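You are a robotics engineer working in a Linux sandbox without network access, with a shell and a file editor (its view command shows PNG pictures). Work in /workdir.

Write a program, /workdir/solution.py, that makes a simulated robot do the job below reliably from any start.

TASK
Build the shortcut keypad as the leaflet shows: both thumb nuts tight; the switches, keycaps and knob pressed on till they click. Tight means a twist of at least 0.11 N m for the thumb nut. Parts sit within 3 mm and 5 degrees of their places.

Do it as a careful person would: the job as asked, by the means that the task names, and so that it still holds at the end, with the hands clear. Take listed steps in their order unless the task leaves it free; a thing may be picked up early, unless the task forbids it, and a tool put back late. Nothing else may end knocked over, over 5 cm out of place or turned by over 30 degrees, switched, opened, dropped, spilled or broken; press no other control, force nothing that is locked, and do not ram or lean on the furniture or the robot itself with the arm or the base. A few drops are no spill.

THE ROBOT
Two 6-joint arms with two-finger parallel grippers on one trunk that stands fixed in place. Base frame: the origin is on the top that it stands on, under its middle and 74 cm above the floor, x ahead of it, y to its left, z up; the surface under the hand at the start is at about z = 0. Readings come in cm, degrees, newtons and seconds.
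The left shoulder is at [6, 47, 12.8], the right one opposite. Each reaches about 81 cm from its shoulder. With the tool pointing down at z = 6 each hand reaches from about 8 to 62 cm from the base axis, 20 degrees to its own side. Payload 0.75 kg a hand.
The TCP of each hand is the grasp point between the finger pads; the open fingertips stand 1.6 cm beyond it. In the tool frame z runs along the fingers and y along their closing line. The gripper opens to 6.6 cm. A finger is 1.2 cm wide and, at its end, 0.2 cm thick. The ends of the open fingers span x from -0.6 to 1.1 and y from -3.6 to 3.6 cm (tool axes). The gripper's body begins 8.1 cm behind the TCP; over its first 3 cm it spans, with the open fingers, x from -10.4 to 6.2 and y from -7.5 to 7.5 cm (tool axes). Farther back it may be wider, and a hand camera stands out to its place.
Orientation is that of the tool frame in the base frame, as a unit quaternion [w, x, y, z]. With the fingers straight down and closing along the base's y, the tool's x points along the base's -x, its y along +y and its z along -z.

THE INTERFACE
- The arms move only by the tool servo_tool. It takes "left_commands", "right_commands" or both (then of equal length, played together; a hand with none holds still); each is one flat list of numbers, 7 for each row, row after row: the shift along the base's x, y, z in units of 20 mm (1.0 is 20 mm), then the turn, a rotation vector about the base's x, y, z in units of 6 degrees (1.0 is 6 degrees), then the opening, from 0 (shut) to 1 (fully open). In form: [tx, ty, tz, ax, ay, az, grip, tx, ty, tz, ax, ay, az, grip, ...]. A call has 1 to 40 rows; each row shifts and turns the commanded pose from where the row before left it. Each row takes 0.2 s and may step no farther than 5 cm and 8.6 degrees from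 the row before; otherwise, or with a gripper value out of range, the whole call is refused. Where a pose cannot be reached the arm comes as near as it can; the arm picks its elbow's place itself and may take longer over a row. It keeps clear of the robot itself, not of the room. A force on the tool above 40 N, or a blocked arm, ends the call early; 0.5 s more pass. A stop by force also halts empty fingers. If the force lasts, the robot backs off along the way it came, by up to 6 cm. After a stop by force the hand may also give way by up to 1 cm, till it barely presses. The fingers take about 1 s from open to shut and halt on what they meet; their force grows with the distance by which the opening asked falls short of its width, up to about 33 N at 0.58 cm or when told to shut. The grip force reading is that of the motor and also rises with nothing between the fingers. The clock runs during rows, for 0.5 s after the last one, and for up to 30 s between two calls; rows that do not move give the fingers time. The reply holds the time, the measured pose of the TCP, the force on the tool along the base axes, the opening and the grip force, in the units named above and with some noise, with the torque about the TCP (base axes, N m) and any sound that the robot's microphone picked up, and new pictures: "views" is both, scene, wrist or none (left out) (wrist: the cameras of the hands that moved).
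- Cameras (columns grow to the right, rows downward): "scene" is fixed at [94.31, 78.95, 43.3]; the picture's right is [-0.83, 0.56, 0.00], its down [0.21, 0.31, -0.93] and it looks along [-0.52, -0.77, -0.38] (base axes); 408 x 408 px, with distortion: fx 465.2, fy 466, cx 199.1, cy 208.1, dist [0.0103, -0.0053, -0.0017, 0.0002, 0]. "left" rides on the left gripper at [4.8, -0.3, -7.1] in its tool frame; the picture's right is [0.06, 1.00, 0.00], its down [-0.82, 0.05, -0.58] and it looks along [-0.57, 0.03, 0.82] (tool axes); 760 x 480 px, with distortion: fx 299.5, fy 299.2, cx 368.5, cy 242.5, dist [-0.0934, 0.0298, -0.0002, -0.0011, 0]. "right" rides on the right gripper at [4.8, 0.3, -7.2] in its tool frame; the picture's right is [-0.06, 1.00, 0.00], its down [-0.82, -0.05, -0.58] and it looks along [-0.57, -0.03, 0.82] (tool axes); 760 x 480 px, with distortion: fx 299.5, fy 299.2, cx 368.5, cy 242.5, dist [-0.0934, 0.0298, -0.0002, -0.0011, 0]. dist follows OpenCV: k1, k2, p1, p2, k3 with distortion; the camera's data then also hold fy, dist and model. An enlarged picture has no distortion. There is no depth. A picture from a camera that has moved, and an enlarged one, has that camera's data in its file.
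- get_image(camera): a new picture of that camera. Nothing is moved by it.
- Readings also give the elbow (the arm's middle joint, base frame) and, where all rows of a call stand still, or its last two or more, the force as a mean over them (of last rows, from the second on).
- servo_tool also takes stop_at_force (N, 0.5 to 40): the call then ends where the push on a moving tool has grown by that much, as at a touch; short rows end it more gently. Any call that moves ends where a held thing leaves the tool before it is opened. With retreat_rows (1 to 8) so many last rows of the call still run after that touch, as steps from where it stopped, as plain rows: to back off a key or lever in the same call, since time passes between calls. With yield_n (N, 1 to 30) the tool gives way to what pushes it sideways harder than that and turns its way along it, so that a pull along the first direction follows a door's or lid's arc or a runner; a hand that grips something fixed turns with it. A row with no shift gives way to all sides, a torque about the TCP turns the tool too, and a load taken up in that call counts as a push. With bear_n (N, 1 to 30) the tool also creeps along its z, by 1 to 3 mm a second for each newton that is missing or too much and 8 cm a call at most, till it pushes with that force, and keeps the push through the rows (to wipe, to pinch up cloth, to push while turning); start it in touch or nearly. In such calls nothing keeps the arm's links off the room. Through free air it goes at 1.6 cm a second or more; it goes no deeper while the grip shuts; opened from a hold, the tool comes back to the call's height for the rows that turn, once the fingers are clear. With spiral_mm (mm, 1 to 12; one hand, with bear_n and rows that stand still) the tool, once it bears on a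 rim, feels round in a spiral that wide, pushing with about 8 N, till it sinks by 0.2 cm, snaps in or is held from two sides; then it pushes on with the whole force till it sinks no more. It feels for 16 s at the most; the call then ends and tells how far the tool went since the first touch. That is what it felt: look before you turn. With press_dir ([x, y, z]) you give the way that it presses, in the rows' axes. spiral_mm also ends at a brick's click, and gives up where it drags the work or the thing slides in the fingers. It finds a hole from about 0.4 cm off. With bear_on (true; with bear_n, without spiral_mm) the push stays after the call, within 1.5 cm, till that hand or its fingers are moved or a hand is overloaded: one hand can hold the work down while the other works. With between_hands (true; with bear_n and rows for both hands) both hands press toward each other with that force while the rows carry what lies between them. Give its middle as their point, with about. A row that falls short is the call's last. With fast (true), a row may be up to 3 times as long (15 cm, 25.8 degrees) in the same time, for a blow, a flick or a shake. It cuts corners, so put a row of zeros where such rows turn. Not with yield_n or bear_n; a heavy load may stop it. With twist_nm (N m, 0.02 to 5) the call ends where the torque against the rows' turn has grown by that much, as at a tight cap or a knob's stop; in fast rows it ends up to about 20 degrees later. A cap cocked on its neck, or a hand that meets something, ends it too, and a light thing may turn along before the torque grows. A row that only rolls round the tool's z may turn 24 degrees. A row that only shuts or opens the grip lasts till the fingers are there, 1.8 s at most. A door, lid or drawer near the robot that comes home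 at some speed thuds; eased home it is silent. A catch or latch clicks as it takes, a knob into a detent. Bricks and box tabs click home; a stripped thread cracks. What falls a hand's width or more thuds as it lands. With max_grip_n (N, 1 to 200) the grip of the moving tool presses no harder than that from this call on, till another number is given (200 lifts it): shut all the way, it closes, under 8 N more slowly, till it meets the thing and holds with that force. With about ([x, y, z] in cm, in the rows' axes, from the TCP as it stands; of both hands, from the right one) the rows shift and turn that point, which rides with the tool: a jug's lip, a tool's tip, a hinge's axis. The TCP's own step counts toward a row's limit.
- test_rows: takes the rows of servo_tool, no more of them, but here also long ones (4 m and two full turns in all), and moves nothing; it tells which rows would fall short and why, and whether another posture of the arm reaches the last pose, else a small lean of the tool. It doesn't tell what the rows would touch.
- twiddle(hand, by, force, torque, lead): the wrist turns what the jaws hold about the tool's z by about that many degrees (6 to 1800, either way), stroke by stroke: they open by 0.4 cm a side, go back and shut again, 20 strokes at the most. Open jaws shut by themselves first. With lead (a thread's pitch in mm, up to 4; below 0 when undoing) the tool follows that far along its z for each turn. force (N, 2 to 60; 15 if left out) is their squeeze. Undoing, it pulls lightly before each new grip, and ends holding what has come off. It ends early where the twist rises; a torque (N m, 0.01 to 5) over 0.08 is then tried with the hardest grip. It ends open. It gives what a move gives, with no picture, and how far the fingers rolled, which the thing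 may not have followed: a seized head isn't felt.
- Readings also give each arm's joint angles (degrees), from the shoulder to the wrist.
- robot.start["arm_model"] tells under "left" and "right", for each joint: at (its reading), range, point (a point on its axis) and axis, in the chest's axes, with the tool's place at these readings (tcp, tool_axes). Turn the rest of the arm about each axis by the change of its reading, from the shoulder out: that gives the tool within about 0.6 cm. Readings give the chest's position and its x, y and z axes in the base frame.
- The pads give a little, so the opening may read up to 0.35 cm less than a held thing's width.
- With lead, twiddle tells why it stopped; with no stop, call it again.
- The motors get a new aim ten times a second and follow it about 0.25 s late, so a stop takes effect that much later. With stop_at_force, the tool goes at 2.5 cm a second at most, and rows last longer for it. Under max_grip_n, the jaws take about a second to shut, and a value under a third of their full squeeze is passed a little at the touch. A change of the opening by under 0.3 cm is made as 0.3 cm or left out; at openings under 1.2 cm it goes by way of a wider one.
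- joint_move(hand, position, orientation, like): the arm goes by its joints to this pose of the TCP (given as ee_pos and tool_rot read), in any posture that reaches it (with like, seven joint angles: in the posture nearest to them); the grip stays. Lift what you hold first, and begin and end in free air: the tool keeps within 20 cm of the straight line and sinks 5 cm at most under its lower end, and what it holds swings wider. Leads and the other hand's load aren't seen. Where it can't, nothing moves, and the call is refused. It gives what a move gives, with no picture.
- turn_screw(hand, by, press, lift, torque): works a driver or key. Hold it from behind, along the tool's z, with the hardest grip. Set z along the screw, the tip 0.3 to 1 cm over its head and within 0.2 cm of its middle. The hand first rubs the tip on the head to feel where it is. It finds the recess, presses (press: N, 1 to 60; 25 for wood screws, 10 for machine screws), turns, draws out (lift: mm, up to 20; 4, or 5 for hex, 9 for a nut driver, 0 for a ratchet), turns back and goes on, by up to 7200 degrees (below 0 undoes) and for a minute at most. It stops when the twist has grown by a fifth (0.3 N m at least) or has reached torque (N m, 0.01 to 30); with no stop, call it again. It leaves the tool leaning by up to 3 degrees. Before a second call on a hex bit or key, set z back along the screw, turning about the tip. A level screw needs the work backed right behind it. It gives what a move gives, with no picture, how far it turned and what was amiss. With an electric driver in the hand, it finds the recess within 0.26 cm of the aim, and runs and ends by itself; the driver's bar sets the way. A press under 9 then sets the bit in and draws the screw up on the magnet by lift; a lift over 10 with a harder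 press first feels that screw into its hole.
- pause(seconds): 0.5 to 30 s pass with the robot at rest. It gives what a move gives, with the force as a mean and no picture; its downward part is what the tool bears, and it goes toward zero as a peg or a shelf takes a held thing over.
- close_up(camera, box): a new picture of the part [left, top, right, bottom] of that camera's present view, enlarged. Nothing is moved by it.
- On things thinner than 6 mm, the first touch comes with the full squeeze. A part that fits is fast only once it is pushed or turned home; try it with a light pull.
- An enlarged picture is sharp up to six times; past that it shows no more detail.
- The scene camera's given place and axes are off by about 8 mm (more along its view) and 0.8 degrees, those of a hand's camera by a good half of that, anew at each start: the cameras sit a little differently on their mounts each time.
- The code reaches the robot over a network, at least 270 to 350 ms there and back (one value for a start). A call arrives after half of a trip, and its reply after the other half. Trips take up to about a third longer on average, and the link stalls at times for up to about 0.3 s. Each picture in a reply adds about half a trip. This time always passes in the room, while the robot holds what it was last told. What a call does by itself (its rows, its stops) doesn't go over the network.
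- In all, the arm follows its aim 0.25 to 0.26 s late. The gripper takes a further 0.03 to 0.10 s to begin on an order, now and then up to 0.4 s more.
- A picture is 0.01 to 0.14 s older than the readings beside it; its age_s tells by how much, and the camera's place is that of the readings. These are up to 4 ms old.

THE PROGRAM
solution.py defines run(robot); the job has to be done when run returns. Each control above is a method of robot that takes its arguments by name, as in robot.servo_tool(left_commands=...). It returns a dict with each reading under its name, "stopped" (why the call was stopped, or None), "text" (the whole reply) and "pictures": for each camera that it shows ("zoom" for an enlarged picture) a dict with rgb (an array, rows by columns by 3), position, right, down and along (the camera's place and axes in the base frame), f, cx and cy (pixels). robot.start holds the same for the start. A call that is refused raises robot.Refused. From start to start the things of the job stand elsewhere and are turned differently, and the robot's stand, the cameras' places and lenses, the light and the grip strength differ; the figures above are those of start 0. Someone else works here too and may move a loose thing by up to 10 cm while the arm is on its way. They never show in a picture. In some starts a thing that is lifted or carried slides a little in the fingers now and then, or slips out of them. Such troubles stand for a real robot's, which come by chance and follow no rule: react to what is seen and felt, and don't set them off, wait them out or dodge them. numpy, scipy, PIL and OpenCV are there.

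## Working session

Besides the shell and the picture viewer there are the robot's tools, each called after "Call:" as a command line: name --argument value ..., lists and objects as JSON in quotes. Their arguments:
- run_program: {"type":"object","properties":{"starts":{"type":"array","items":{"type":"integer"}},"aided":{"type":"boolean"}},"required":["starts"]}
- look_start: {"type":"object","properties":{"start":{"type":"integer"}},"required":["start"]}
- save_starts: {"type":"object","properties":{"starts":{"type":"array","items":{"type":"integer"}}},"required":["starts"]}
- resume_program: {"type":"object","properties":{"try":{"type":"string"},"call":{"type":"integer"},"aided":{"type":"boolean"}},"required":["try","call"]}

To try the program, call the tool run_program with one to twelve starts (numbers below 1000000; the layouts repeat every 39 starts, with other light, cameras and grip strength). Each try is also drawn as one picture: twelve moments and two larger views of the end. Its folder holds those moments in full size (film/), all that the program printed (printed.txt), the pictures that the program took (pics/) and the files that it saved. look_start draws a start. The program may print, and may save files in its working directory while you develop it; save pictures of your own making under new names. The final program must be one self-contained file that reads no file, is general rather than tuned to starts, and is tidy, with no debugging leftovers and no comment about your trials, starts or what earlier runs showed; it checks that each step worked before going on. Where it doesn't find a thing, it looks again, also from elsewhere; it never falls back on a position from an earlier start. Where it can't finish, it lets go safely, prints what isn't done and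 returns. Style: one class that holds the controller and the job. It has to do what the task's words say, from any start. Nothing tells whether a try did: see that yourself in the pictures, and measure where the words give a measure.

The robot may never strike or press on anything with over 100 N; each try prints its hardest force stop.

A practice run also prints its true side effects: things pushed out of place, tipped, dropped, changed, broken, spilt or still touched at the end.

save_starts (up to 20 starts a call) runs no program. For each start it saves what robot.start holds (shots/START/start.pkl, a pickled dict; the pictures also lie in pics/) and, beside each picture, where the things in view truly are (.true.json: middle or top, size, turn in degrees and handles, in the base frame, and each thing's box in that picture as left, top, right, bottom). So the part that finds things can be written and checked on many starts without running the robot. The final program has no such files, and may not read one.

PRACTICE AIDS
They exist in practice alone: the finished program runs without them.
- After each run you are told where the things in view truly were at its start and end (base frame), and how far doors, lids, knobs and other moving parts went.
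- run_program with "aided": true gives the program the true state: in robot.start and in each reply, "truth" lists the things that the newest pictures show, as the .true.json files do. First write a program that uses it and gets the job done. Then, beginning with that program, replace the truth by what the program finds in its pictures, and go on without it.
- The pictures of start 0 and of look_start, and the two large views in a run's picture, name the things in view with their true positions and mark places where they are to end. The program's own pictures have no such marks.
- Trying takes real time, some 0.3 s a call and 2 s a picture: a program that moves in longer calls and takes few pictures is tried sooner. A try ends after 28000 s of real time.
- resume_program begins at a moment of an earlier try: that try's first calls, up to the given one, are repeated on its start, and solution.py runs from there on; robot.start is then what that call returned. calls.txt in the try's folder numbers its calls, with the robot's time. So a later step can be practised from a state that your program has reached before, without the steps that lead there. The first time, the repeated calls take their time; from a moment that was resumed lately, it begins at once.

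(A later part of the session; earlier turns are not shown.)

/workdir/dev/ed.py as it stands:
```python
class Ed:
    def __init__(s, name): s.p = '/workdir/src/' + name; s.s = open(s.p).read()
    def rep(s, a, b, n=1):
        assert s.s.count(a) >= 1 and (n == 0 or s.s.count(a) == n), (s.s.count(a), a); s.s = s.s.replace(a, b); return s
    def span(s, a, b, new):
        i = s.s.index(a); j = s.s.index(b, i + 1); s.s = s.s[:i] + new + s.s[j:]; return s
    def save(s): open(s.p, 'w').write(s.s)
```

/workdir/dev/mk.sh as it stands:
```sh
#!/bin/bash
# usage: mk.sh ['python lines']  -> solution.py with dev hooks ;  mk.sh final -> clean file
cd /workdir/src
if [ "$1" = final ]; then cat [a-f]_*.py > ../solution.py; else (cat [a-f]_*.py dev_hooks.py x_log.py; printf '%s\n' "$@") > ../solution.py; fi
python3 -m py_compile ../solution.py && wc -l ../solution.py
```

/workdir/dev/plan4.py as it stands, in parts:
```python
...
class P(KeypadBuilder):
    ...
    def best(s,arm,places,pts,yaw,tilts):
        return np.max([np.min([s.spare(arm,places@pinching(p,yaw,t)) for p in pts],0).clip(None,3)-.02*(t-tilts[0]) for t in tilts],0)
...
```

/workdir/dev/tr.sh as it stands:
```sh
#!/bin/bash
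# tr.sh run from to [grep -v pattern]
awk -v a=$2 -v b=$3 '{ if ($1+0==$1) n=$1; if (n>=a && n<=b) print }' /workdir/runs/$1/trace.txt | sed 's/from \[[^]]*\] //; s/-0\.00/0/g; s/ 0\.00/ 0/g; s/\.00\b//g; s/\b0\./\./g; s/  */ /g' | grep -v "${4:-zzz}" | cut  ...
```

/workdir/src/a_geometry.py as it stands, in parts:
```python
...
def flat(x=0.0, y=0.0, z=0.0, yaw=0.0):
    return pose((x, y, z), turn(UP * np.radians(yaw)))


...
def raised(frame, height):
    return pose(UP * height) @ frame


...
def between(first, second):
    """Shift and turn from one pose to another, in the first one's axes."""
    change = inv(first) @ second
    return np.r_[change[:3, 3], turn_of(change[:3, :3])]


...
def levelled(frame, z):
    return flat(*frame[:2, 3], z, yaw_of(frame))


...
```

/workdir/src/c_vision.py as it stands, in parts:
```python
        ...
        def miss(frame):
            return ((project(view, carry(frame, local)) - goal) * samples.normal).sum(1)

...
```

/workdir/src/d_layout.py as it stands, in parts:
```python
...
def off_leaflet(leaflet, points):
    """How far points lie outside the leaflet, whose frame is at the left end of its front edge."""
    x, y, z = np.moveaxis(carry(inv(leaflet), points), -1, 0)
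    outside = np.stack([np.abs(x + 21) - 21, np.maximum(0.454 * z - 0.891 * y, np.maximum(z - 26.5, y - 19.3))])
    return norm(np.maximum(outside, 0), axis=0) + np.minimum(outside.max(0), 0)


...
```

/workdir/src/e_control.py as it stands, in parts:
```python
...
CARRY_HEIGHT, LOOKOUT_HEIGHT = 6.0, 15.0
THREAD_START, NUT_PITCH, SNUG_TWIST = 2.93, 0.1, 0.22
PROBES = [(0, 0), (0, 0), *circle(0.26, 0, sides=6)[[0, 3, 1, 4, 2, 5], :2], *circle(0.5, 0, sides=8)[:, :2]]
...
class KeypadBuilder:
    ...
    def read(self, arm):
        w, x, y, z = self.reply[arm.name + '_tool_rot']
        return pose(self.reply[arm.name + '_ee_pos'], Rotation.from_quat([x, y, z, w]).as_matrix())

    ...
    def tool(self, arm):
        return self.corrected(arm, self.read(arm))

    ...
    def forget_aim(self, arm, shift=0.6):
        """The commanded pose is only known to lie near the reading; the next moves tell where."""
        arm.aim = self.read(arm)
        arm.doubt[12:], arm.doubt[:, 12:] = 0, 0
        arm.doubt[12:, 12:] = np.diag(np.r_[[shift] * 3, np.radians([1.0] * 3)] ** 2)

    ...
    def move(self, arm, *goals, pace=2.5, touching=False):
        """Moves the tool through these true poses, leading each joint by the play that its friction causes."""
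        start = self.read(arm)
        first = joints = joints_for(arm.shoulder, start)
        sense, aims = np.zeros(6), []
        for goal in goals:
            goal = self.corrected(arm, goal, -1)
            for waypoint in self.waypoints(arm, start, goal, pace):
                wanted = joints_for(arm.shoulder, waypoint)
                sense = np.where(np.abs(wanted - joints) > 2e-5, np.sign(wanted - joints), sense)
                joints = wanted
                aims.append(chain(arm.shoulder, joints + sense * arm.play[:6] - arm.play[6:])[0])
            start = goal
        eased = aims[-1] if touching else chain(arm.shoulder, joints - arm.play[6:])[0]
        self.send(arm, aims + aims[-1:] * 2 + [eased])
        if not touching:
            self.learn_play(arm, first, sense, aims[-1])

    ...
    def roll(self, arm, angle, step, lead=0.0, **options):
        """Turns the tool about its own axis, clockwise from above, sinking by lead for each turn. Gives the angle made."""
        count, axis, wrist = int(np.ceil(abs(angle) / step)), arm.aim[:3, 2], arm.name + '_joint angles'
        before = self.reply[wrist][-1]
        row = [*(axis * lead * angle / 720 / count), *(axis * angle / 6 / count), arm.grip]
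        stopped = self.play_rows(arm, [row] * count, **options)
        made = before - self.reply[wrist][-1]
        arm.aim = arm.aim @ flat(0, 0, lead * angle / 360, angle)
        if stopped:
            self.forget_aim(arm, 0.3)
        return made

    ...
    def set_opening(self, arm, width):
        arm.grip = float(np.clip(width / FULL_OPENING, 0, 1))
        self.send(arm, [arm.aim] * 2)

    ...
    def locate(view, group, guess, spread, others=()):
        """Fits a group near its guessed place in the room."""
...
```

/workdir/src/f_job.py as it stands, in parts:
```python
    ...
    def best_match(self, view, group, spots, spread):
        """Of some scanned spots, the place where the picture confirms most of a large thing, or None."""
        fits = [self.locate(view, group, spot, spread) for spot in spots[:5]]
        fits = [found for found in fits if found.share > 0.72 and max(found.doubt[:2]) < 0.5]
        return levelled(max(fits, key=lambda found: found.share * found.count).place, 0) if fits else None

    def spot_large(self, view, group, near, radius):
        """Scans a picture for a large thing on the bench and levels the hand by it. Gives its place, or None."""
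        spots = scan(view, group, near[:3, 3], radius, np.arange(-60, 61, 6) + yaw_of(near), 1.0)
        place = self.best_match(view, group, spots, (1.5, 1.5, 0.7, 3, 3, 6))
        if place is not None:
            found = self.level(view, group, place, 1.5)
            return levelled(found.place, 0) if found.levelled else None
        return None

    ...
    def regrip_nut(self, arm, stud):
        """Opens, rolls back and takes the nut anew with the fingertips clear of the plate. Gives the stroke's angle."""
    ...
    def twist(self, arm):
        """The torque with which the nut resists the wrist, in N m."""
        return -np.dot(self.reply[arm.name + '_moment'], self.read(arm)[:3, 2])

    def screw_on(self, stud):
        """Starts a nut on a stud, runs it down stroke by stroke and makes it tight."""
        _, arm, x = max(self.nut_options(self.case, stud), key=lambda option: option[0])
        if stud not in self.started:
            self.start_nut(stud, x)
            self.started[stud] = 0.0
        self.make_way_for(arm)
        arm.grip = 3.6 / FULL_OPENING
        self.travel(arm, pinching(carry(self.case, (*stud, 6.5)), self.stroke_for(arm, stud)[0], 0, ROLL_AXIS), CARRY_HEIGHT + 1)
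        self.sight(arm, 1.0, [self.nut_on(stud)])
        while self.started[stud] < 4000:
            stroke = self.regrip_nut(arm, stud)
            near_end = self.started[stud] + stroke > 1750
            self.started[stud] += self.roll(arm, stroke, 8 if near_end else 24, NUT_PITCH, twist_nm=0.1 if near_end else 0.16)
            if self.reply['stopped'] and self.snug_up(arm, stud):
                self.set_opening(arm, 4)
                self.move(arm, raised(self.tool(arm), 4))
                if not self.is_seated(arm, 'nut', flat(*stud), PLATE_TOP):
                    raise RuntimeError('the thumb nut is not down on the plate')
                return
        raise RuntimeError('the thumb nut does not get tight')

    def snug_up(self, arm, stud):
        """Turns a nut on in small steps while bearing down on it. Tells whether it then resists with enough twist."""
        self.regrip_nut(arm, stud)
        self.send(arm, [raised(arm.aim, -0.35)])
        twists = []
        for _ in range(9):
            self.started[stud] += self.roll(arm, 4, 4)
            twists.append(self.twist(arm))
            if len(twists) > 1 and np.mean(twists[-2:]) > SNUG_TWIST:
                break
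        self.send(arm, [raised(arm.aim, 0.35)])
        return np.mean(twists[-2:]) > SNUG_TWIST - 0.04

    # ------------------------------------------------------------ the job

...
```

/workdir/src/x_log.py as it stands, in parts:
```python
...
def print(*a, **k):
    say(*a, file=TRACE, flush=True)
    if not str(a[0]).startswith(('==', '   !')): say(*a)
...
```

```bash
cd /workdir; W=170 dev/tr.sh 027_start1 109 215 "fit nut\|fit tray\|level" | awk 'NR<=60'
```

```text
 109 248.6 bring_case 1
 109 248.6 screw_on (8.60,.50)
 109 248.6 start_nut (8.60,.50) None
 109 248.6 find_part left nut
 110 255.3 > mv r [42.33 -36 16.60 0 0 0] err [.03 0 .72 .54 -1.06 -.29] F [.6, .7, -.5] sp 14.5
 111 260.0 > mv l [48.08 21.94 16.39 -20 0 90] err [-.11 -.01 -.05 -.02 -.20 .20] F [-4.0, .5, -2.7] sp 8.3
 112 260.0 spot_part view nut [48.01 24.15 .45] 22 -> [53.29 24 .45 0 0 93.76]
 112 260.0 choose_grasp left nut [53.29 24 .45 0 0 93.76] ([43.40 6.51 3 0 0 89.14],[43.40 6.51 6 0 0 89.14]) -> [.66 0 1.88 0 12 0]
 112 260.0 pick left nut [53.29 24 .45 0 0 93.76] [.66 0 1.88 0 12 0]
 113 264.0 > mv l [53.24 24.65 7.33 -11.97 -.79 93.76] err [-.04 .02 -.01 0 -.16 .36] F [-2.8, .4, -1.0] sp 7.0
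 115 267.1 > mv l [53.28 24.71 4.33 -11.97 -.79 93.76] err [-.03 -.06 -.07 .13 .02 .01] F [-7.3, 2.1, -1.5] sp 7.7
 117 270.0 > st l [53.30 24.67 2.33 -11.97 -.79 93.76] True (-.7 .3 -.4 -.2) F [-6.7, 2.2, -.3] sp 8.1
 118 271.5 clasp nut 2.4 F [-6.9, 2.2, .3]
 119 274.0 > mv l [53.30 24.67 6.83 -11.97 -.79 93.76] err [-.03 .20 -.58 .44 .54 .22] F [-1.0, .4, -3.8] sp 7.1 load z 4.38
 120 274.0 . held nut True share .71 n 20 moved [.01 .01 -.02 -.13 -.82 0] at [53.28 24.22 4.36 1.14 .30 94.14] true [53.2, 24.0, 5.0] 94.0 1 d [.08 .22]
 121 278.9 > mv l [43.43 7.20 7.87 -12.68 .51 89] err [-.07 .01 .12 -.04 .07 -.07] F [-3.6, 2.9, -2.4] sp 5.6 load z 6.12
 122 278.9 . held nut True share .63 n 17 moved [-.03 .02 .01 -.05 .09 0] at [43.31 6.49 6.14 -.13 .02 89.07] true [43.3, 6.0, 6.7] 114.0 1 d [.01 .49]
 122 278.9 . fit case+plate [43.97 -1.46 -.03 .01 .05 88.95] share 1 n 104 true [43.8, -1.9, 1.6] 88.0 0 d [.17 .44]
 123 282.0 > mv l [43.69 7.86 6.16 -12.59 .60 88.82] err [-.06 -.01 -.14 .31 .22 -.14] F [-1.3, .8, -.5] sp 6.3 load z 4.15
 124 282.0 . held nut True share .63 n 17 moved [-.01 0 .01 -.04 .14 0] at [43.57 7.14 4.16 .17 .18 88.82] true [43.5, 6.6, 4.8] 113.0 1 d [.07 .54]
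 124 282.0 . fit case+plate [43.98 -1.45 -.02 -.03 0 89.02] share .99 n 81 true [43.8, -1.9, 1.6] 88.0 0 d [.18 .45]
 124 282.0 lower_on left [8.60 .50 0 0 0 0]
 125 284.8 > st l [43.68 7.88 5.45 -12.45 .62 88.90] True (.3 -.3 .3 .0) F [-2.6, 1.8, -2.0] sp 6.4
 126 287.1 > mv l [43.68 7.88 4.45 -12.45 .62 88.90] err [.08 -.11 .72 -.22 -.05 -.11] F [-.6, 3.0, 13.1] sp 6.6 load z 3.32
 127 289.1 > mv l [43.68 7.88 5.95 -12.45 .62 88.90] err [.13 -.13 -.05 .12 -.06 -.19] F [7.0, -6.0, .8] sp 6.3 load z 4.05
 128 289.1 . held nut True share .64 n 18 moved [0 0 0 -.02 .03 0] at [43.75 7.04 4.05 .09 -.08 88.84] true [43.7, 6.6, 4.6] 113.0 1 d [.05 .44]
 128 289.1 . fit case+plate [44.02 -1.49 .01 .03 0 89] share .98 n 80 true [43.8, -1.9, 1.6] 88.0 0 d [.22 .41]
 131 296.1 > st l [43.73 7.83 5.45 -12.42 .65 88.87] True (1.2 -1.2 3.1 .0) (1.1 -.9 .7 .0) (.1 -.1 -.5 .1) F [3.2, -2.0, -.4] sp 6.3
 132 298.2 > mv l [43.73 7.83 4.45 -12.42 .65 88.87] err [0 .07 .37 -.43 .09 -.11] F [5.5, -4.5, 12.9] sp 6.5 load z 2.98
 132 298.2 release left 4
 134 302.1 > mv l [43.65 7.95 8.36 -12.61 1.16 88.79] err [.13 -.08 -.04 .16 .02 .16] F [9.0, -7.1, 2.1] sp 5.6
 135 302.1 . fit case+plate [43.97 -1.49 .04 -.05 .01 88.82] share 1 n 113 true [43.8, -1.9, 1.6] 88.0 0 d [.17 .41]
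 135 302.1 is_seated left nut [8.60 .50 0 0 0 0] 2.93 -> True
 135 302.1 stroke_for left (8.60,.50) -> (103.34,300)
 136 305.9 > mv l [43.63 7.21 8.10 0 0 103.34] err [-.19 -.20 -.02 -.03 .39 -.27] F [-6.8, 6.1, -1.8] sp 2.4
 137 305.9 . fit case+plate+nut [43.79 -1.37 -.10 -.26 .50 88.55] share .90 n 122 true [43.8, -1.9, 1.6] 88.0 0 d [-.01 .53]
 138 307.9 stroke_for left (8.60,.50) -> (103.40,300)
 139 307.9 . fit case+plate+nut [43.90 -1.34 0 -.01 .05 88.79] share .90 n 122 true [43.8, -1.9, 1.6] 88.0 0 d [.10 .56]
 140 311.1 > st l [43.57 7.35 4.50 0 0 103.40] True (-.9 .3 -1.0 -.1) F [-6.3, 5.6, -2.2] sp 3.4
 141 312.7 clasp nut 2.35 F [-6.9, 6.6, .3]
 142 316.2 > roll 300 299.0 [43.57 7.51 4.48 .16 -.13 164.26] twist .025 F [-9.1, 9.9, .9] op 2.29 {(8.6, .5): .0}
 143 317.7 stroke_for left (8.60,.50) -> (103.40,300)
 144 321.2 > roll -300 -298.6 [43.54 7.37 4.58 -.13 -.10 102.26] twist .013 F [-8.8, 8.5, -2.5] op 3.59 {(8.6, .5): 299.0}
 145 321.2 . fit case+plate+nut [43.86 -1.22 -.02 .06 .02 87.41] share .79 n 98 true [43.9, -1.7, 1.6] 87.0 0 d [-.04 .48]
 147 326.3 > st l [43.74 7.47 4.50 0 0 103.40] True (1.3 1.0 .8 .1) (.5 -.7 .9 .1) F [2.8, -3.2, .4] sp 3.4
 148 327.8 clasp nut 2.31 F [-.6, -.3, .1]
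 149 331.2 > roll 300 299.3 [43.90 7.42 4.50 -.53 -.64 164.35] twist 02 F [10.8, -11.3, 3.4] op 2.24 {(8.6, .5): 299.0}
 150 332.8 stroke_for left (8.60,.50) -> (103.61,300)
 151 336.4 > roll -300 -299.7 [43.67 7.56 4.38 -.03 -.28 103.32] twist -.013 F [-7.7, 7.4, -2.1] op 3.65 {(8.6, .5): 598.3}
 152 336.4 . fit case+plate+nut [43.95 -1.20 -.04 0 .03 87.83] share .75 n 96 true [43.9, -1.7, 1.6] 87.0 0 d [.05 .50]
 152 336.4 > st l [43.76 7.49 4.50 0 0 103.61] True F [-7.7, 7.4, -2.1] sp 3.4
 153 338.7 clasp nut 2.4 F [1.6, -1.6, 1.0]
 154 342.2 > roll 300 299.5 [43.75 7.53 4.47 -.14 -.37 163.89] twist .091 F [-.7, .4, -.1] op 2.4 {(8.6, .5): 598.3}
 155 343.7 stroke_for left (8.60,.50) -> (103.65,300)
 156 347.3 > roll -300 -299.5 [43.73 7.48 4.35 -.17 -.49 103.15] twist 01 F [.1, -.5, -.9] op 3.59 {(8.6, .5): 897.8}
 157 347.3 . fit case+plate+nut [44 -1.13 .01 .10 -.02 87.67] share .76 n 97 true [43.9, -1.6, 1.6] 87.0 0 d [.10 .47]
 159 352.1 > st l [43.83 7.55 4.50 0 0 103.65] True (-.4 .4 -5.2 .1) (.6 .6 -.9 .0) F [8.2, -7.7, 1.7] sp 3.4
 160 353.6 clasp nut 2.33 F [-3.3, 1.7, .3]
 161 357.1 > roll 300 299.1 [43.86 7.66 4.34 .25 -.07 164.50] twist .071 F [-6.7, 6.2, .0] op 2.31 {(8.6, .5): 897.8}
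 162 358.6 stroke_for left (8.60,.50) -> (103.74,300)
```

View /workdir/runs/027_start1/film.png

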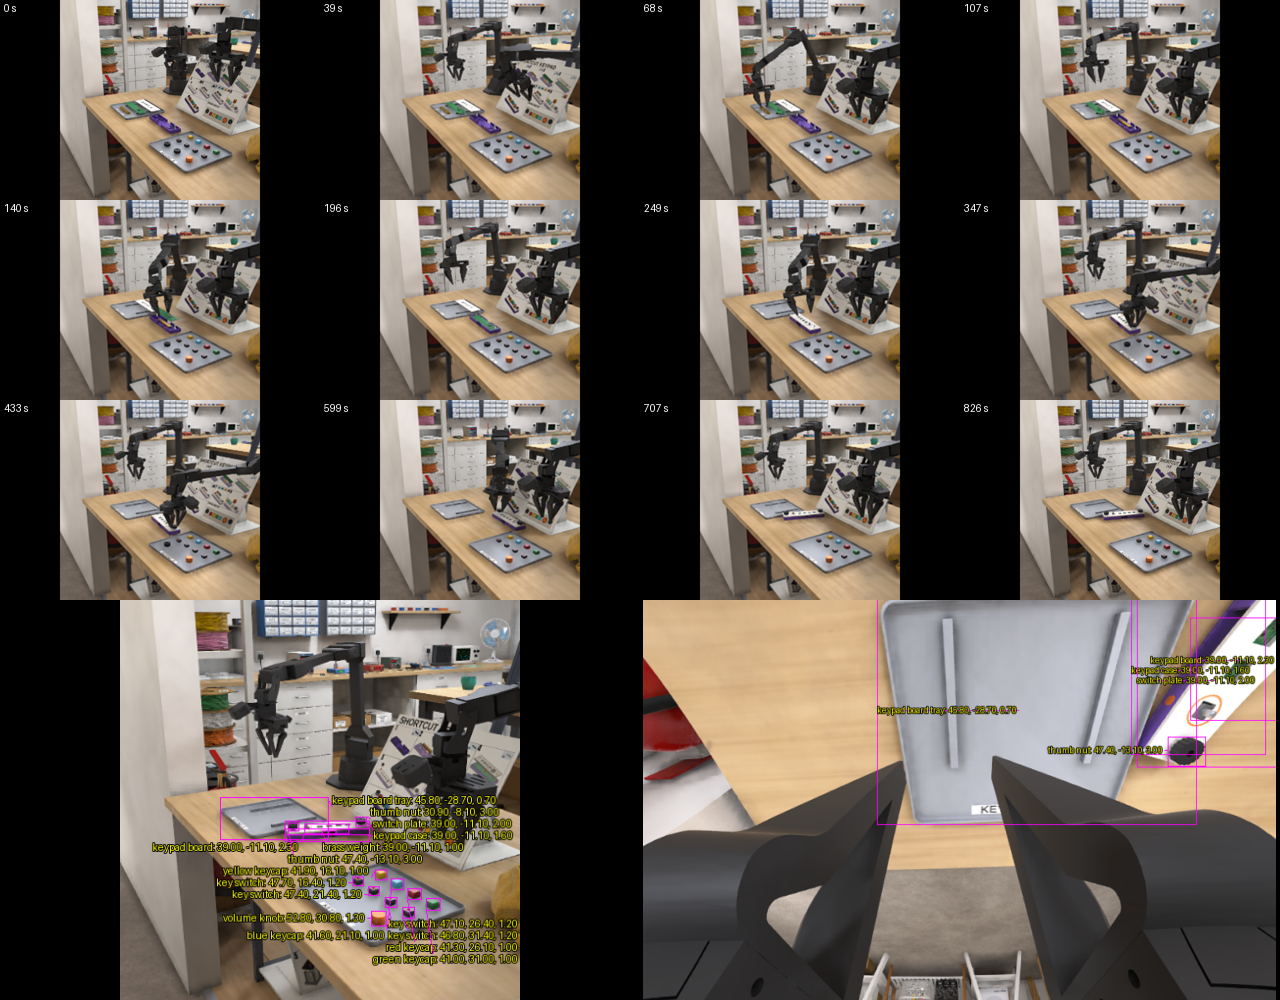

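```bash
cd /workdir; W=150 dev/tr.sh 027_start1 163 240 "fit nut\|fit tray\|level\|stroke_for\|roll -\|held" | cut -c1-150 | awk '/Setback/{n++} n<1' 
```

```text
 164 362.1 . fit case+plate+nut [43.99 -.98 -.01 .02 .01 86.77] share .79 n 100 true [43.9, -1.5, 1.6] 86.0 0 d [.09 .52]
 166 367.0 > st l [43.96 7.71 4.50 0 0 103.74] True (-.4 1.1 -2.6 -.1) (.2 .0 .7 -.1) F [7.9, -7.1, 1.3] sp 3.4
 167 368.5 clasp nut 2.31 F [-.4, -1.6, -.4]
 168 372.0 > roll 300 299.1 [44.01 7.79 4.50 .33 -.32 164.50] twist .028 F [1.6, -.8, -.4] op 2.24 {(8.6, .5): 1196.9}
 171 377.0 . fit case+plate+nut [44.06 -.81 -.03 .01 0 86.77] share .84 n 106 true [44.0, -1.4, 1.6] 86.0 0 d [.06 .59]
 176 388.2 > st l [44.03 7.89 4.50 0 0 103.96] True (-.8 -.8 -3.0 -.1) (1.1 .1 2.2 .1) (-.9 .6 -5.0 -.0) (.9 1.1 -.1 .0) (.7 .4 -1.1 -.1) F [10.1, -8.
 177 389.9 clasp nut 2.4 F [5.6, -5.0, .9]
 178 403.1 > roll 300 299.3 [44.03 8.06 4.41 .37 -.08 164.39] twist .065 F [1.0, -1.1, -3.5] op 2.38 {(8.6, .5): 1496.0}
 181 408.1 . fit case+plate+nut [44.02 -.58 .03 .03 -.01 85.64] share .82 n 105 true [44.0, -1.1, 1.6] 85.0 0 d [.02 .52]
 182 410.8 > st l [44.15 8.11 4.50 0 0 104.14] True (.1 .0 -.6 -.2) F [3.4, -2.7, -.7] sp 3.6
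 183 412.3 clasp nut 2.35 F [11.7, -10.1, 2.9]
 184 424.8 > roll 300 299.7 [44.18 8.22 4.45 -.02 -.25 164.38] twist .047 F [3.2, -2.9, -.3] op 2.31 {(8.6, .5): 1795.3}
 187 430.2 . fit case+plate+nut [44.05 -.38 -.02 .03 -.02 84.74] share .86 n 113 true [44.0, -.9, 1.6] 84.0 0 d [.05 .52]
 192 441.4 > st l [44.32 8.30 4.50 0 0 104.39] False (-1.9 -.2 -.3 -.3) (-.1 .4 2.5 -.0) (-1.1 .7 -1.1 -.0) (1.0 1.3 2.7 -.0) (1.2 -.3 2.7 -.0) F [-9.
 193 443.1 clasp nut 2.27 F [3.9, -3.0, .4]
 ! 194 servo_tool 447.0 stopped in row 12 (left hand): the torque grew by the amount asked; the commanded pose is now the measured one {'stopped in ro
 194 447.0 > roll 300 87.7 [44.29 8.04 4.83 -.70 -.53 16.34] twist -.144 F [3.4, -2.5, 1.0] op 2.24 {(8.6, .5): 2095.0}
 194 447.0 snug_up left (8.60,.50)
 197 450.2 . fit case+plate+nut [44.04 -.45 .01 .03 -.01 84.86] share .19 n 26 true [41.7, -.6, 1.6] 69.0 0 d [2.34 .15]
 197 450.2 . fit case+plate+nut [41.68 -.14 .01 .05 -.02 68.86] share .89 n 143 true [41.7, -.6, 1.6] 69.0 0 d [-.02 .46]
 201 459.5 > st l [44.29 8.14 4.50 0 0 104.66] True (5.3 -2.0 17.9 1.0) (.0 -3.1 .8 -.1) (-1.0 -1.6 -2.9 -.1) (-.2 .6 -.9 -.0) F [-.1, -.6, -.8] sp 3.
 202 461.2 clasp nut 2.27 F [1.3, -2.1, -.5]
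 204 463.4 > roll 4 2.9 [44.31 8.19 4.43 .09 -.25 101.70] twist .221 F [-.5, -.7, .4] op 2.27 {(8.6, .5): 2182.7}
 205 464.4 > roll 4 3.8 [44.31 8.19 4.45 .12 -.28 97.96] twist .245 F [.8, -1.6, .3] op 2.27 {(8.6, .5): 2185.6}
 208 469.7 > mv l [44.29 8.21 8.49 .16 -.26 96.58] err [-.05 .09 .27 -.06 -.25 -.01] F [-2.7, 2.7, -.4] sp 2.6
 209 469.7 . fit case+plate [41.56 -.07 0 -.05 .14 68.26] share .99 n 117 true [41.5, -.6, 1.6] 67.0 0 d [.06 .53]
 209 469.7 is_seated left nut [8.60 .50 0 0 0 0] 2.30 -> True
== state 209 before nut 4 t 469.7
 209 469.7 bring_case 2
 209 469.7 shift_case left [3.31 0 2.12 0 18 0] (19, 4, 4) .30
 210 475.9 > mv l [42.80 3.01 10.12 -16.72 6.67 68.26] err [.12 .10 .06 -.03 -.15 .14] F [-1.8, 2.2, -.9] sp 2.2
 211 475.9 . fit case+plate [41.68 -.12 .29 .09 -.22 67.60] share 1 n 230 true [41.5, -.6, 1.6] 67.0 0 d [.18 .48]
 212 479.0 > mv l [42.90 2.92 6.12 -16.64 6.86 67.60] err [-.10 .03 -.13 .17 .29 -.14] F [-6.2, 5.8, -3.4] sp 3.0
 213 479.0 . fit case+plate [41.62 -.19 .01 -.14 -.06 67.77] share 1 n 236 true [41.5, -.6, 1.6] 67.0 0 d [.12 .41]
 214 482.0 > st l [42.87 2.89 4.32 -16.66 6.81 67.77] True (.2 -.3 .4 -.1) F [9.3, -8.8, 2.2] sp 3.4
 215 484.5 > st l [42.87 2.89 2.12 -16.66 6.81 67.77] True (.2 1.0 -2.3 .3) F [-7.7, 7.5, -3.1] sp 3.8
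 216 486.7 clasp case 5.37 F [1.0, .2, -.1]
 216 486.7 > st l [42.94 2.96 2.32 -16.37 6.74 68.10] True F [1.0, .2, -.1] sp 3.7
 217 489.4 > mv l [38.77 1.86 2.32 -17.70 -.04 90.61] err [.09 .01 -.42 .39 .10 -.11] F [3.9, -2.8, -1.2] sp 7.6 load z -.14
 218 491.9 > mv l [35.77 1.85 2.32 -17.70 -.04 90.61] err [-.21 .06 -.22 .29 .27 -.15] F [3.8, -4.3, -4.2] sp 7.6 load z .06
 219 494.3 > mv l [32.76 4.83 2.32 -17.70 -.04 90.61] err [.01 .02 .14 0 -.15 -.10] F [.7, -.1, -3.7] sp 5.6 load z .44
 219 494.3 > st l [32.76 4.83 2.22 -17.70 -.04 90.61] True F [.7, -.1, -3.7] sp 5.5
 220 496.4 > mv l [32.76 4.83 1.92 -17.70 -.04 90.61] err [.06 .04 -.05 .10 -.22 0] F [-.9, .6, -.5] sp 5.3 load z -.16
 220 496.4 release left 6
 222 500.6 > mv l [32.82 4.87 7.86 -17.70 -.18 90.65] err [.08 -.21 .56 -.82 -.36 -.14] F [2.1, -3.6, 1.0] sp 7.3
 223 500.6 . fit case+plate [32.76 1.48 -.18 .04 .05 90.26] share 1 n 235 true [32.5, 1.0, 1.6] 89.0 0 d [.26 .48]
 223 500.6 screw_on (-8.60,.50)
 223 500.6 start_nut (-8.60,.50) None
 223 500.6 find_part left nut
 224 506.2 > mv l [48.01 22.01 16.39 -20 0 90] err [-.08 .03 -.21 .21 .12 -.10] F [-.5, -.6, -2.0] sp 8.4
 225 506.2 spot_part view nut [48.06 24.17 .45] 22 -> [53.76 17.52 .45 0 0 93.73]
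 225 506.2 choose_grasp left nut [53.76 17.52 .45 0 0 93.73] ([32.31 -7.13 3 0 0 90.26],[32.31 -7.13 6 0 0 90.26]) -> [.98 0 1.78 0 25 0]
 225 506.2 pick left nut [53.76 17.52 .45 0 0 93.73] [.98 0 1.78 0 25 0]
 226 510.2 > mv l [53.70 18.49 7.23 -24.95 -1.63 93.73] err [-.05 .07 .04 .14 -.12 .10] F [-9.0, 2.8, -2.0] sp 6.5
 228 513.1 > mv l [53.77 18.54 4.23 -24.95 -1.63 93.73] err [.12 -.05 .17 -.13 -.30 .19] F [3.6, -1.8, .5] sp 7.1
 233 522.2 > st l [53.80 18.55 2.23 -24.95 -1.63 93.73] True (.8 .9 1.2 -.0) (.1 .7 -1.8 -.0) (.8 -1.2 1.7 .3) (-.3 -.5 .9 -.1) F [8.2, -3.7, .0] sp 7
 234 523.7 clasp nut 2.4 F [-3.8, 1.2, .3]
 235 526.2 > mv l [53.80 18.55 6.73 -24.95 -1.63 93.73] err [-.10 .12 -.13 .11 .28 .16] F [-2.0, .6, -1.7] sp 6.6 load z 4.71
 237 532.2 > mv l [32.29 -6.19 7.93 -25.19 -.22 89.95] err [-.10 .11 .06 -.02 .30 .01] F [4.6, -6.1, 1.1] sp 5.5 load z 6.06
 238 532.2 . fit case+plate [32.63 1.68 -.10 .72 .18 89.86] share .99 n 176 true [32.5, 1.0, 1.6] 89.0 0 d [.13 .68]
 239 535.2 > mv l [32.11 -6.07 6.23 -25.21 -.08 89.54] err [.01 .11 -.07 -.04 -.25 .02] F [-.3, -.3, -2.0] sp 5.6 load z 4.23
 240 535.2 . fit case+plate [32.70 1.55 -.04 -.03 .01 90.01] share .99 n 188 true [32.5, 1.0, 1.6] 89.0 0 d [.20 .55]
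 240 535.2 lower_on left [-8.60 .50 0 0 0 0]
```

```bash
cd /workdir; W=150 dev/tr.sh 027_start1 240 330 "fit nut\|fit tray\|level\|stroke_for\|roll -\|held\|> st\|clasp" | cut -c1-150 | awk '/Setback/{n++} n<1'; python3 - <<'E'
import pickle
L=pickle.load(open('/workdir/runs/027_start1/log.pkl','rb'))
print(L[193][2]['text'][:900])
E
```

```text
 240 535.2 . fit case+plate [32.70 1.55 -.04 -.03 .01 90.01] share .99 n 188 true [32.5, 1.0, 1.6] 89.0 0 d [.20 .55]
 240 535.2 lower_on left [-8.60 .50 0 0 0 0]
 242 540.3 > mv l [32.18 -6.09 4.54 -25.21 -.15 89.69] err [.07 -.15 .60 -.47 -.08 .31] F [-1.3, 3.8, 8.7] sp 5.5 load z 3.21
 243 542.4 > mv l [32.18 -6.09 6.04 -25.21 -.15 89.69] err [.02 -.13 -.16 .20 .05 .14] F [4.5, -6.5, .6] sp 5.5 load z 3.94
 244 542.4 . fit case+plate [32.67 1.56 .05 .01 -.01 90.01] share 1 n 177 true [32.5, 1.0, 1.6] 89.0 0 d [.17 .56]
 250 555.6 > mv l [32.16 -6.10 4.56 -25.14 -.08 89.71] err [.09 -.07 .23 -.28 -.12 .06] F [-1.0, 1.3, 8.6] sp 5.5 load z 2.83
 250 555.6 release left 4
 252 559.6 > mv l [32.15 -6.09 8.25 -24.92 .28 89.68] err [-.04 -.02 -.18 .08 .20 -.21] F [-2.4, 4.5, -2.3] sp 5.6
 253 559.6 . fit case+plate [32.64 1.49 -.01 -.03 .03 89.90] share .98 n 216 true [32.5, .9, 1.6] 89.0 0 d [.14 .59]
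 253 559.6 is_seated left nut [-8.60 .50 0 0 0 0] 2.93 -> True
 254 567.2 > mv l [42.33 36 16.60 0 0 0] err [0 .08 .64 -.31 -.72 0] F [1.1, -.8, 1.0] sp 14.5
 255 575.7 > mv r [32.06 -7.14 8.10 0 0 -153.23] err [-.10 -.03 0 .04 .11 -.21] F [-2.2, -5.0, -2.0] sp 5.3
 256 575.7 . fit case+plate+nut [32.87 .50 .20 -.77 -1.16 89.82] share .92 n 333 true [32.5, .9, 1.6] 89.0 0 d [.37 -.40]
 258 577.7 . fit case+plate+nut [32.73 .60 0 -.03 0 89.71] share .91 n 332 true [32.5, .9, 1.6] 89.0 0 d [.23 -.30]
 265 594.4 > roll 300 -299.2 [32.11 -8.21 4.42 -.19 .58 -93.16] twist -.017 F [2.5, 2.8, .7] op 2.22 {(8.6, .5): 2189.4, (-8.6, .5): .0}
 268 599.3 . fit case+plate+nut [32.74 .51 .06 -.02 .23 88.82] share .83 n 289 true [32.5, .9, 1.6] 89.0 0 d [.24 -.39]
 272 609.2 > roll 300 -299.3 [31.98 -8.25 4.47 -.17 .36 -93.08] twist .049 F [.3, -.5, .0] op 2.38 {(8.6, .5): 2189.4, (-8.6, .5): -299.20000000000005
 275 614.1 . fit case+plate+nut [32.71 .46 -.04 .01 .08 88.47] share .85 n 302 true [32.4, .8, 1.6] 88.0 0 d [.31 -.34]
 278 621.8 > roll 300 -299.2 [31.84 -8.23 4.37 .06 .36 -93] twist .037 F [1.6, 2.4, -.8] op 2.35 {(8.6, .5): 2189.4, (-8.6, .5): -598.5}
 281 627.0 . fit case+plate+nut [32.63 .35 0 -.01 .03 88.10] share .84 n 298 true [32.3, .7, 1.6] 88.0 0 d [.33 -.35]
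 283 632.6 > roll 300 -298.9 [31.90 -8.15 4.43 .39 .15 -92.93] twist .028 F [-2.6, -4.9, -.1] op 2.22 {(8.6, .5): 2189.4, (-8.6, .5): -897.7}
 286 637.6 . fit case+plate+nut [32.69 .35 -.01 -.02 .06 88.10] share .86 n 307 true [32.4, .8, 1.6] 88.0 0 d [.29 -.45]
 290 647.5 > roll 300 -299.2 [31.82 -8.31 4.44 .33 .01 -93.01] twist .032 F [2.1, 3.2, -.6] op 2.38 {(8.6, .5): 2189.4, (-8.6, .5): -1196.6}
 293 652.5 . fit case+plate+nut [32.65 .23 0 -.01 .04 87.55] share .85 n 306 true [32.3, .6, 1.6] 88.0 0 d [.35 -.37]
 296 660.3 > roll 300 -299.3 [31.69 -8.41 4.35 .26 .06 -93.09] twist .076 F [2.0, 3.3, .8] op 2.35 {(8.6, .5): 2189.4, (-8.6, .5): -1495.8}
 299 665.3 . fit case+plate+nut [32.61 .20 0 -.01 .02 87.10] share .82 n 289 true [32.3, .6, 1.6] 87.0 0 d [.31 -.40]
 304 677.4 > roll 300 -299.2 [31.57 -8.50 4.41 -.05 .05 -92.93] twist 08 F [2.9, 3.9, -.1] op 2.24 {(8.6, .5): 2189.4, (-8.6, .5): -1795.1}
 307 682.4 . fit case+plate+nut [32.60 .10 .01 .02 0 86.29] share .87 n 313 true [32.3, .5, 1.6] 86.0 0 d [.30 -.40]
 ! 310 servo_tool 691.0 stopped in row 9 (right hand): the torque grew by the amount asked; the commanded pose is now the measured one {'stopped in ro
 310 691.0 > roll 300 -187.0 [31.31 -8.44 4.54 .54 .06 19.54] twist -.152 F [.6, -.4, -.6] op 2.38 {(8.6, .5): 2189.4, (-8.6, .5): -2094.3}
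 310 691.0 snug_up right (-8.60,.50)
 313 694.9 . fit case+plate+nut [32.65 .33 0 -.02 -.01 86.35] share .04 n 15 true [39.0, -11.1, 1.6] -17.0 0 d [-6.35 11.43]
 313 694.9 . fit case+plate+nut [32.07 .38 -.02 .06 .01 90.09] share .05 n 18 true [39.0, -11.1, 1.6] -17.0 0 d [-6.93 11.48]
t: 447.0
left_ee_pos: [44.29, 8.04, 4.94]
left_tool_rot: [-0.029, -0.133, 0.99, -0.019]
left_contact_force: [3.4, -2.5, 1.0]
left_moment: [0.06, 0.05, -0.15]
left_opening: 2.24
left_finger_force: 27.1
left_joint angles: [44.0, 44.3, 0.0, 55.8, 4.0, 80.3, 58.7]
left_elbow: [24.1, 29.51, 30.12]
right_ee_pos: [42.31, -36.07, 16.75]
right_tool_rot: [0.001, -0.004, 1.0, -0.015]
right_contact_force: [0.0, -1.2, -0.3]
right_moment: [-0.02, -0.02, 0.0]
right_opening: 6.6
right_finger_force: 0.1
right_joint angles: [17.6, 5.0, 0.0, 95.4, -1.7, 80.0, 17.3]
right_elbow: [14.21, -44.4, 42.2]
left joints allow a turn about the tool's z of: [230.0, -110.0]
chest position: [-0.0, 0.02, 12.79]
chest axes: [[1.0, 0.0, 0.0], [0.0, 1.0, 0.0], [0.0, 0.0, 1.0]]
stopped in row 12 (left hand): the torque grew by the amount asked; the commanded pose is now the measured one
```

```bash
cd /workdir/dev
cat > p.py <<'E'
from ed import Ed
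e=Ed('f_job.py')
e.span("            stroke = self.regrip_nut(arm, stud)\n            near_end","                self.set_opening(arm, 4)","""            stroke = self.regrip_nut(arm, stud)
            if self.started[stud] + stroke < FREE_RUN:
                self.started[stud] += self.roll(arm, stroke, 24, NUT_PITCH, twist_nm=0.1)
                if self.reply['stopped']:
                    self.started[stud] = FREE_RUN
            elif self.snug_up(arm, stud, stroke):
""")
e.span("    def snug_up(self","    # ------------------------------------------------------------ the job",'''    def snug_up(self, arm, stud, stroke):
        """Feels for a nut's seat step by step, then bears down and turns on. Tells whether the twist got high enough."""
        for _ in range(int(stroke - 30) // 16):
            self.started[stud] += self.roll(arm, 16, 16, NUT_PITCH)
            if self.twist(arm) > SEAT_TWIST:
                break
        else:
            return False
        self.move(arm, raised(self.tool(arm), -0.25), touching=True)
        twists = [0.0]
        while len(twists) < 9 and np.mean(twists[-2:]) < SNUG_TWIST:
            self.roll(arm, 5, 5)
            twists.append(self.twist(arm))
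        return np.mean(twists[-2:]) > SNUG_TWIST - 0.05

''')
e.save()
e=Ed('e_control.py')
e.rep("made = before - self.reply[wrist][-1]","made = arm.side * (before - self.reply[wrist][-1])")
e.rep("THREAD_START, NUT_PITCH, SNUG_TWIST = 2.93, 0.1, 0.22","THREAD_START, NUT_PITCH, FREE_RUN = 2.93, 0.1, 1850\nSEAT_TWIST, SNUG_TWIST = 0.13, 0.23  # N m as read, with the wrist's own friction")
e.save()
E
python3 p.py; ./mk.sh 'STOP_AFTER=15' "RESUME='/workdir/runs/027_start1/state209.pkl'"; grep -n "^2[01][0-9] " ../runs/027_start1/calls.txt | sed -n 7,13p
```

```text
1580 ../solution.py
206:206 465.5 s servo_tool
207:207 467.2 s servo_tool
208:208 469.7 s servo_tool
209:209 470.1 s get_image
210:210 475.9 s servo_tool
211:211 476.2 s get_image
212:212 479.0 s servo_tool
```

Call:
resume_program --try "027_start1" --call 209 --aided true

```text
start 1: the program ran to its end; ended at 611 s after 39 calls; force stops 0; side effects: none; picture: runs/028_start1/film.png
truly, at the start (base frame, cm): keypad case middle [43.8, -1.9, 1.6], turned 89.0 degrees; brass weight middle [52.7, -28.0, 0.9], turned 90.0 degrees; keypad board middle [46.7, -27.9, 2.0], turned 90.0 degrees; switch plate middle [39.5, -27.9, 1.5], turned 90.0 degrees; thumb nut middle [53.6, 17.3, 1.1], turned 93.0 degrees; thumb nut middle [53.2, 23.8, 1.1], turned 93.0 degrees; key switch middle [47.7, 16.4, 1.2], turned 93.0 degrees; key switch middle [47.4, 21.4, 1.2], turned 93.0 degrees; key switch middle [47.1, 26.4, 1.2], turned 93.0 degrees; key switch middle [46.8, 31.4, 1.2], turned 93.0 degrees; red keycap middle [41.3, 26.1, 1.0], turned 93.0 degrees; yellow keycap middle [41.9, 16.1, 1.0], turned 93.0 degrees; green keycap middle [41.0, 31.0, 1.0], turned 93.0 degrees; blue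 keycap middle [41.6, 21.1, 1.0], turned 93.0 degrees; volume knob middle [52.8, 30.8, 1.3], turned 93.0 degrees; leaflet middle [16.0, 0.8, 13.3], turned 90.0 degrees
truly, at the end (base frame, cm): keypad case middle [36.2, 5.1, 1.6], turned 15.0 degrees; keypad board middle [36.2, 5.1, 2.3], turned 15.0 degrees; switch plate middle [36.1, 5.1, 2.0], turned 15.0 degrees; thumb nut middle [53.6, 17.3, 1.1], turned 93.0 degrees; thumb nut middle [44.4, 7.8, 3.0], turned 15.0 degrees; key switch middle [47.7, 16.4, 1.2], turned 93.0 degrees; key switch middle [47.4, 21.4, 1.2], turned 93.0 degrees; key switch middle [47.1, 26.4, 1.2], turned 93.0 degrees; key switch middle [46.8, 31.4, 1.2], turned 93.0 degrees; red keycap middle [41.3, 26.1, 1.0], turned 93.0 degrees; yellow keycap middle [41.9, 16.1, 1.0], turned 93.0 degrees; green keycap middle [41.0, 31.0, 1.0], turned 93.0 degrees; blue keycap middle [41.6, 21.1, 1.0], turned 93.0 degrees; volume knob middle [52.8, 30.8, 1.3], turned 93.0 degrees; keypad board tray middle [45.9, -27.9, 0.7], turned 90.0 degrees; yellow t-shirt middle [27.9, 45.2, 3.1], its own corners (two of the hem, then the upper outer ends) [[24.5, 48.0, 0.2], [30.3, 46.9, 0.1], [36.5, 48.4, 0.1], [23.1, 41.5, 0.1]], the middle of its top edge [33.5, 43.6, 2.2], 20% lying open
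Setback with the thumb nut: the case is not where it was expected.
Setback with the thumb nut: the case is not where it was expected.
Setback with the thumb nut: the case is nowhere to be seen.
Setback with the thumb nut: the case is nowhere to be seen.
Setback with the thumb nut: the case is nowhere to be seen.
Stopped, as the thumb nut could not be mounted. Not mounted: thumb nut, key switch, key switch, key switch, key switch, red keycap, yellow keycap, green keycap, blue keycap, knob.
mounted 4 cpu 34
```

```bash
cd /workdir; W=170 dev/tr.sh 028_start1 209 236 "fit nut\|fit tray\|level\|stroke_for" | cut -c1-170 | head -50
```

```text
 209 469.7 bring_case 2
 209 469.7 shift_case left [3.31 0 2.12 0 18 0] (19, 4, 4) .30
 210 473.7 > mv l [42.80 3.01 10.12 -16.72 6.67 68.26] err [.23 .37 .23 -6.34 -16.07 -53.94] F [-3.1, 3.3, -.5] sp 2.2
 211 473.7 . fit case+plate [41.09 -.77 -.07 -.06 .05 69.18] share .03 n 7 true [36.2, 5.1, 1.6] 15.0 0 d [4.89 -5.87]
 211 473.7 . fit case+plate [40.66 -.87 .01 .14 -.10 66.44] share .05 n 11 true [36.2, 5.1, 1.6] 15.0 0 d [4.46 -5.97]
Setback with the thumb nut: the case is not where it was expected.
 211 473.7 recover
 212 477.4 > mv l [43.03 3.38 10.35 -16.51 6.77 11.59] err [.13 .15 .36 -5.56 -11.15 -38.72] F [-5.2, 4.8, -.7] sp 2.2
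 213 483.9 > mv l [42.33 36 16.60 0 0 0] err [-.72 -.26 .12 -1.05 -.58 -42.95] F [5.7, -.9, 3.4] sp 14.5
 214 488.4 > mv r [38.95 -7.27 16.60 0 0 70] err [0 -.26 -.17 -.35 .21 -.20] F [-5.7, -7.8, -5.1] sp 2.5
 215 488.4 . fit case+plate [34.57 4.43 -.50 3.44 .85 14.94] share .67 n 138 true [36.2, 5.1, 1.6] 15.0 0 d [-1.63 -.67]
 215 488.4 . fit case+plate [38.93 5.60 -.50 3.40 .44 14.75] share .65 n 135 true [36.2, 5.1, 1.6] 15.0 0 d [2.73 .50]
 215 488.4 . fit case+plate [30.36 3.28 -.44 3.36 1.83 15.47] share .47 n 109 true [36.2, 5.1, 1.6] 15.0 0 d [-5.84 -1.82]
 215 488.4 . fit case+plate [28.38 -15.85 .22 -.13 .89 129.38] share .16 n 13 true [36.2, 5.1, 1.6] 15.0 0 d [-7.82 -20.95]
 215 488.4 . fit case+plate [27.49 10.28 -.02 3.88 -.83 103.68] share .84 n 48 true [36.2, 5.1, 1.6] 15.0 0 d [-8.71 5.18]
 215 488.4 . fit case+plate [27.33 10.29 -.15 3.48 .12 104.36] share .82 n 47 true [36.2, 5.1, 1.6] 15.0 0 d [-8.87 5.19]
 215 488.4 find_large right case .. [41.58 -.06 0 0 0 68.26] 70 -> [27.37 9.25 0 0 0 104.36]
 215 488.4 bring_case 2
 215 488.4 shift_case right [-8.98 0 2.01 0 -25 180] (8, 4, 4) .30
 216 499.4 > mv r [29.59 .56 10.01 24.22 6.20 -75.64] err [-.31 .05 -.09 -.07 .34 -.03] F [-.5, .0, -1.2] sp 6.5
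 217 499.4 . fit case+plate [26.72 9.47 -.20 -.55 .33 105.76] share .24 n 47 true [36.2, 5.1, 1.6] 15.0 0 d [-9.48 4.37]
 217 499.4 . fit case+plate [26.70 9.47 -.22 -.43 .31 105.87] share .25 n 48 true [36.2, 5.1, 1.6] 15.0 0 d [-9.50 4.37]
Setback with the thumb nut: the case is not where it was expected.
 217 499.4 recover
 218 502.2 > mv r [29.28 .61 10 24.16 6.51 -75.75] err [.05 -.01 .04 -.03 .05 -.25] F [1.6, 5.3, -.1] sp 6.1
 219 508.3 > mv r [42.33 -36 16.60 0 0 0] err [.18 -.22 .15 -.03 -.07 -.18] F [-3.8, -1.6, -3.9] sp 14.5
 220 513.2 > mv l [26.63 11.27 16.39 18.79 6.84 -70] err [.04 .26 -.58 -4.98 12.66 -25.87] F [.4, -1.8, .5] sp 6.3
 221 513.2 . fit case+plate [22.60 8.55 .19 -.19 .42 88.92] share .25 n 53 true [36.2, 5.1, 1.6] 15.0 0 d [-13.60 3.45]
 221 513.2 . fit case+plate [34.61 8.15 .30 .41 .91 50.66] share .09 n 25 true [36.2, 5.1, 1.6] 15.0 0 d [-1.59 3.05]
 221 513.2 . fit case+plate [38.76 21.72 .04 .40 .43 111.15] share .06 n 14 true [36.2, 5.1, 1.6] 15.0 0 d [2.56 16.62]
 221 513.2 . fit case+plate [22.68 13.87 .41 .80 .30 89] share .19 n 49 true [36.2, 5.1, 1.6] 15.0 0 d [-13.52 8.77]
 221 513.2 . fit case+plate [45.38 20.43 .05 .30 .03 44.26] share .07 n 17 true [36.2, 5.1, 1.6] 15.0 0 d [9.18 15.33]
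 222 519.6 > mv l [27.92 11.32 16.39 19.32 -5.18 -105] err [.24 .09 -1.03 1.56 7.30 -17.20] F [6.4, -12.1, 2.3] sp 7.4
 223 519.6 . fit case+plate [22.47 6.22 -.12 -.44 .35 86.62] share .13 n 38 true [36.2, 5.1, 1.6] 15.0 0 d [-13.73 1.12]
 223 519.6 . fit case+plate [26.07 15.77 .15 .25 .08 88.70] share .08 n 19 true [36.2, 5.1, 1.6] 15.0 0 d [-10.13 10.67]
 223 519.6 . fit case+plate [39.79 22.85 .19 .40 .46 94.66] share .32 n 43 true [36.2, 5.1, 1.6] 15.0 0 d [3.59 17.75]
 223 519.6 . fit case+plate [23.57 -8.71 -.16 -.03 -.40 91.58] share .22 n 51 true [36.2, 5.1, 1.6] 15.0 0 d [-12.63 -13.81]
 223 519.6 . fit case+plate [36.82 17.71 .02 .09 .36 105.98] share .08 n 21 true [36.2, 5.1, 1.6] 15.0 0 d [.62 12.61]
 224 528.0 > mv l [25.61 10.48 16.39 11.47 16.38 -35] err [.32 -.16 .22 -3.95 6.80 -9.85] F [-3.2, 4.8, -2.6] sp 6.6
 225 528.0 . fit case+plate [22.83 6.04 .73 -1 .84 90.64] share .43 n 72 true [36.2, 5.1, 1.6] 15.0 0 d [-13.37 .94]
 225 528.0 . fit case+plate [22.73 13.86 .46 -1.69 1.25 90.61] share .39 n 88 true [36.2, 5.1, 1.6] 15.0 0 d [-13.47 8.76]
 225 528.0 . fit case+plate [22.68 22.16 -.24 .32 .16 90.76] share .24 n 44 true [36.2, 5.1, 1.6] 15.0 0 d [-13.52 17.06]
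 225 528.0 . fit case+plate [22.96 -2.81 .65 1.13 .35 90.75] share .40 n 43 true [36.2, 5.1, 1.6] 15.0 0 d [-13.24 -7.91]
 225 528.0 . fit case+plate [16.68 19.49 .04 .01 .11 122.68] share .15 n 22 true [36.2, 5.1, 1.6] 15.0 0 d [-19.52 14.39]
 226 535.8 > mv l [29.01 10.63 16.39 12.86 -15.32 -140] err [.30 .25 -.24 1.47 .35 -9.07] F [4.0, -8.8, 2.3] sp 4.8
 227 535.8 . fit case+plate [23.05 18.80 .15 -.21 -.13 92.08] share .17 n 42 true [36.2, 5.1, 1.6] 15.0 0 d [-13.15 13.70]
 227 535.8 . fit case+plate [22.91 9.48 .26 -.25 .38 87.97] share .13 n 35 true [36.2, 5.1, 1.6] 15.0 0 d [-13.29 4.38]
 227 535.8 . fit case+plate [22.63 -8.40 .07 .38 -.23 79.59] share .18 n 27 true [36.2, 5.1, 1.6] 15.0 0 d [-13.57 -13.50]
 227 535.8 . fit case+plate [21.58 1.65 .04 -.07 -.24 76.84] share .15 n 39 true [36.2, 5.1, 1.6] 15.0 0 d [-14.62 -3.45]
 227 535.8 . fit case+plate [40.52 23.14 .04 -.12 -.39 85.55] share .14 n 17 true [36.2, 5.1, 1.6] 15.0 0 d [4.32 18.04]
```

```bash
cd /workdir/dev
cat > p.py <<'E'
from ed import Ed
e=Ed('f_job.py')
e.span("        fits = [self.locate(view, group, spot, spread) for spot in spots[:5]]","    def spot_large",'''        def best(guesses):
            fits = [self.locate(view, group, guess, spread) for guess in guesses]
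            return max(fits, key=lambda found: found.share ** 2 * found.count, default=None)

        found = best(spots[:5])
        if found and found.share < 0.9:
            found = best([found.place @ flat(x) for x in (-2.4, 0, 2.4)])
        sure = found and found.share > 0.72 and found.count > 60 and max(found.doubt[:2]) < 0.5
        return levelled(found.place, 0) if sure else None

''')
e.rep("""        place = self.best_match(view, group, spots, (1.5, 1.5, 0.7, 3, 3, 6))""","""        spots = [spot for spot in spots if off_leaflet(self.leaflet, spot[:3, 3]) > 0 or self.left.tray is None]
        place = self.best_match(view, group, spots, (1.5, 1.5, 0.7, 3, 3, 6))""")
e.save()
e=Ed('e_control.py')
e.rep("""        if not touching:
            self.learn_play""","""        miss = between(start, self.read(arm))
        if norm(miss[:3]) > 3 or norm(miss[3:]) > 0.12:
            self.forget_aim(arm)
        elif not touching:
            self.learn_play""")
e.save()
E
python3 p.py; ./mk.sh
```

```text
1589 ../solution.py
```

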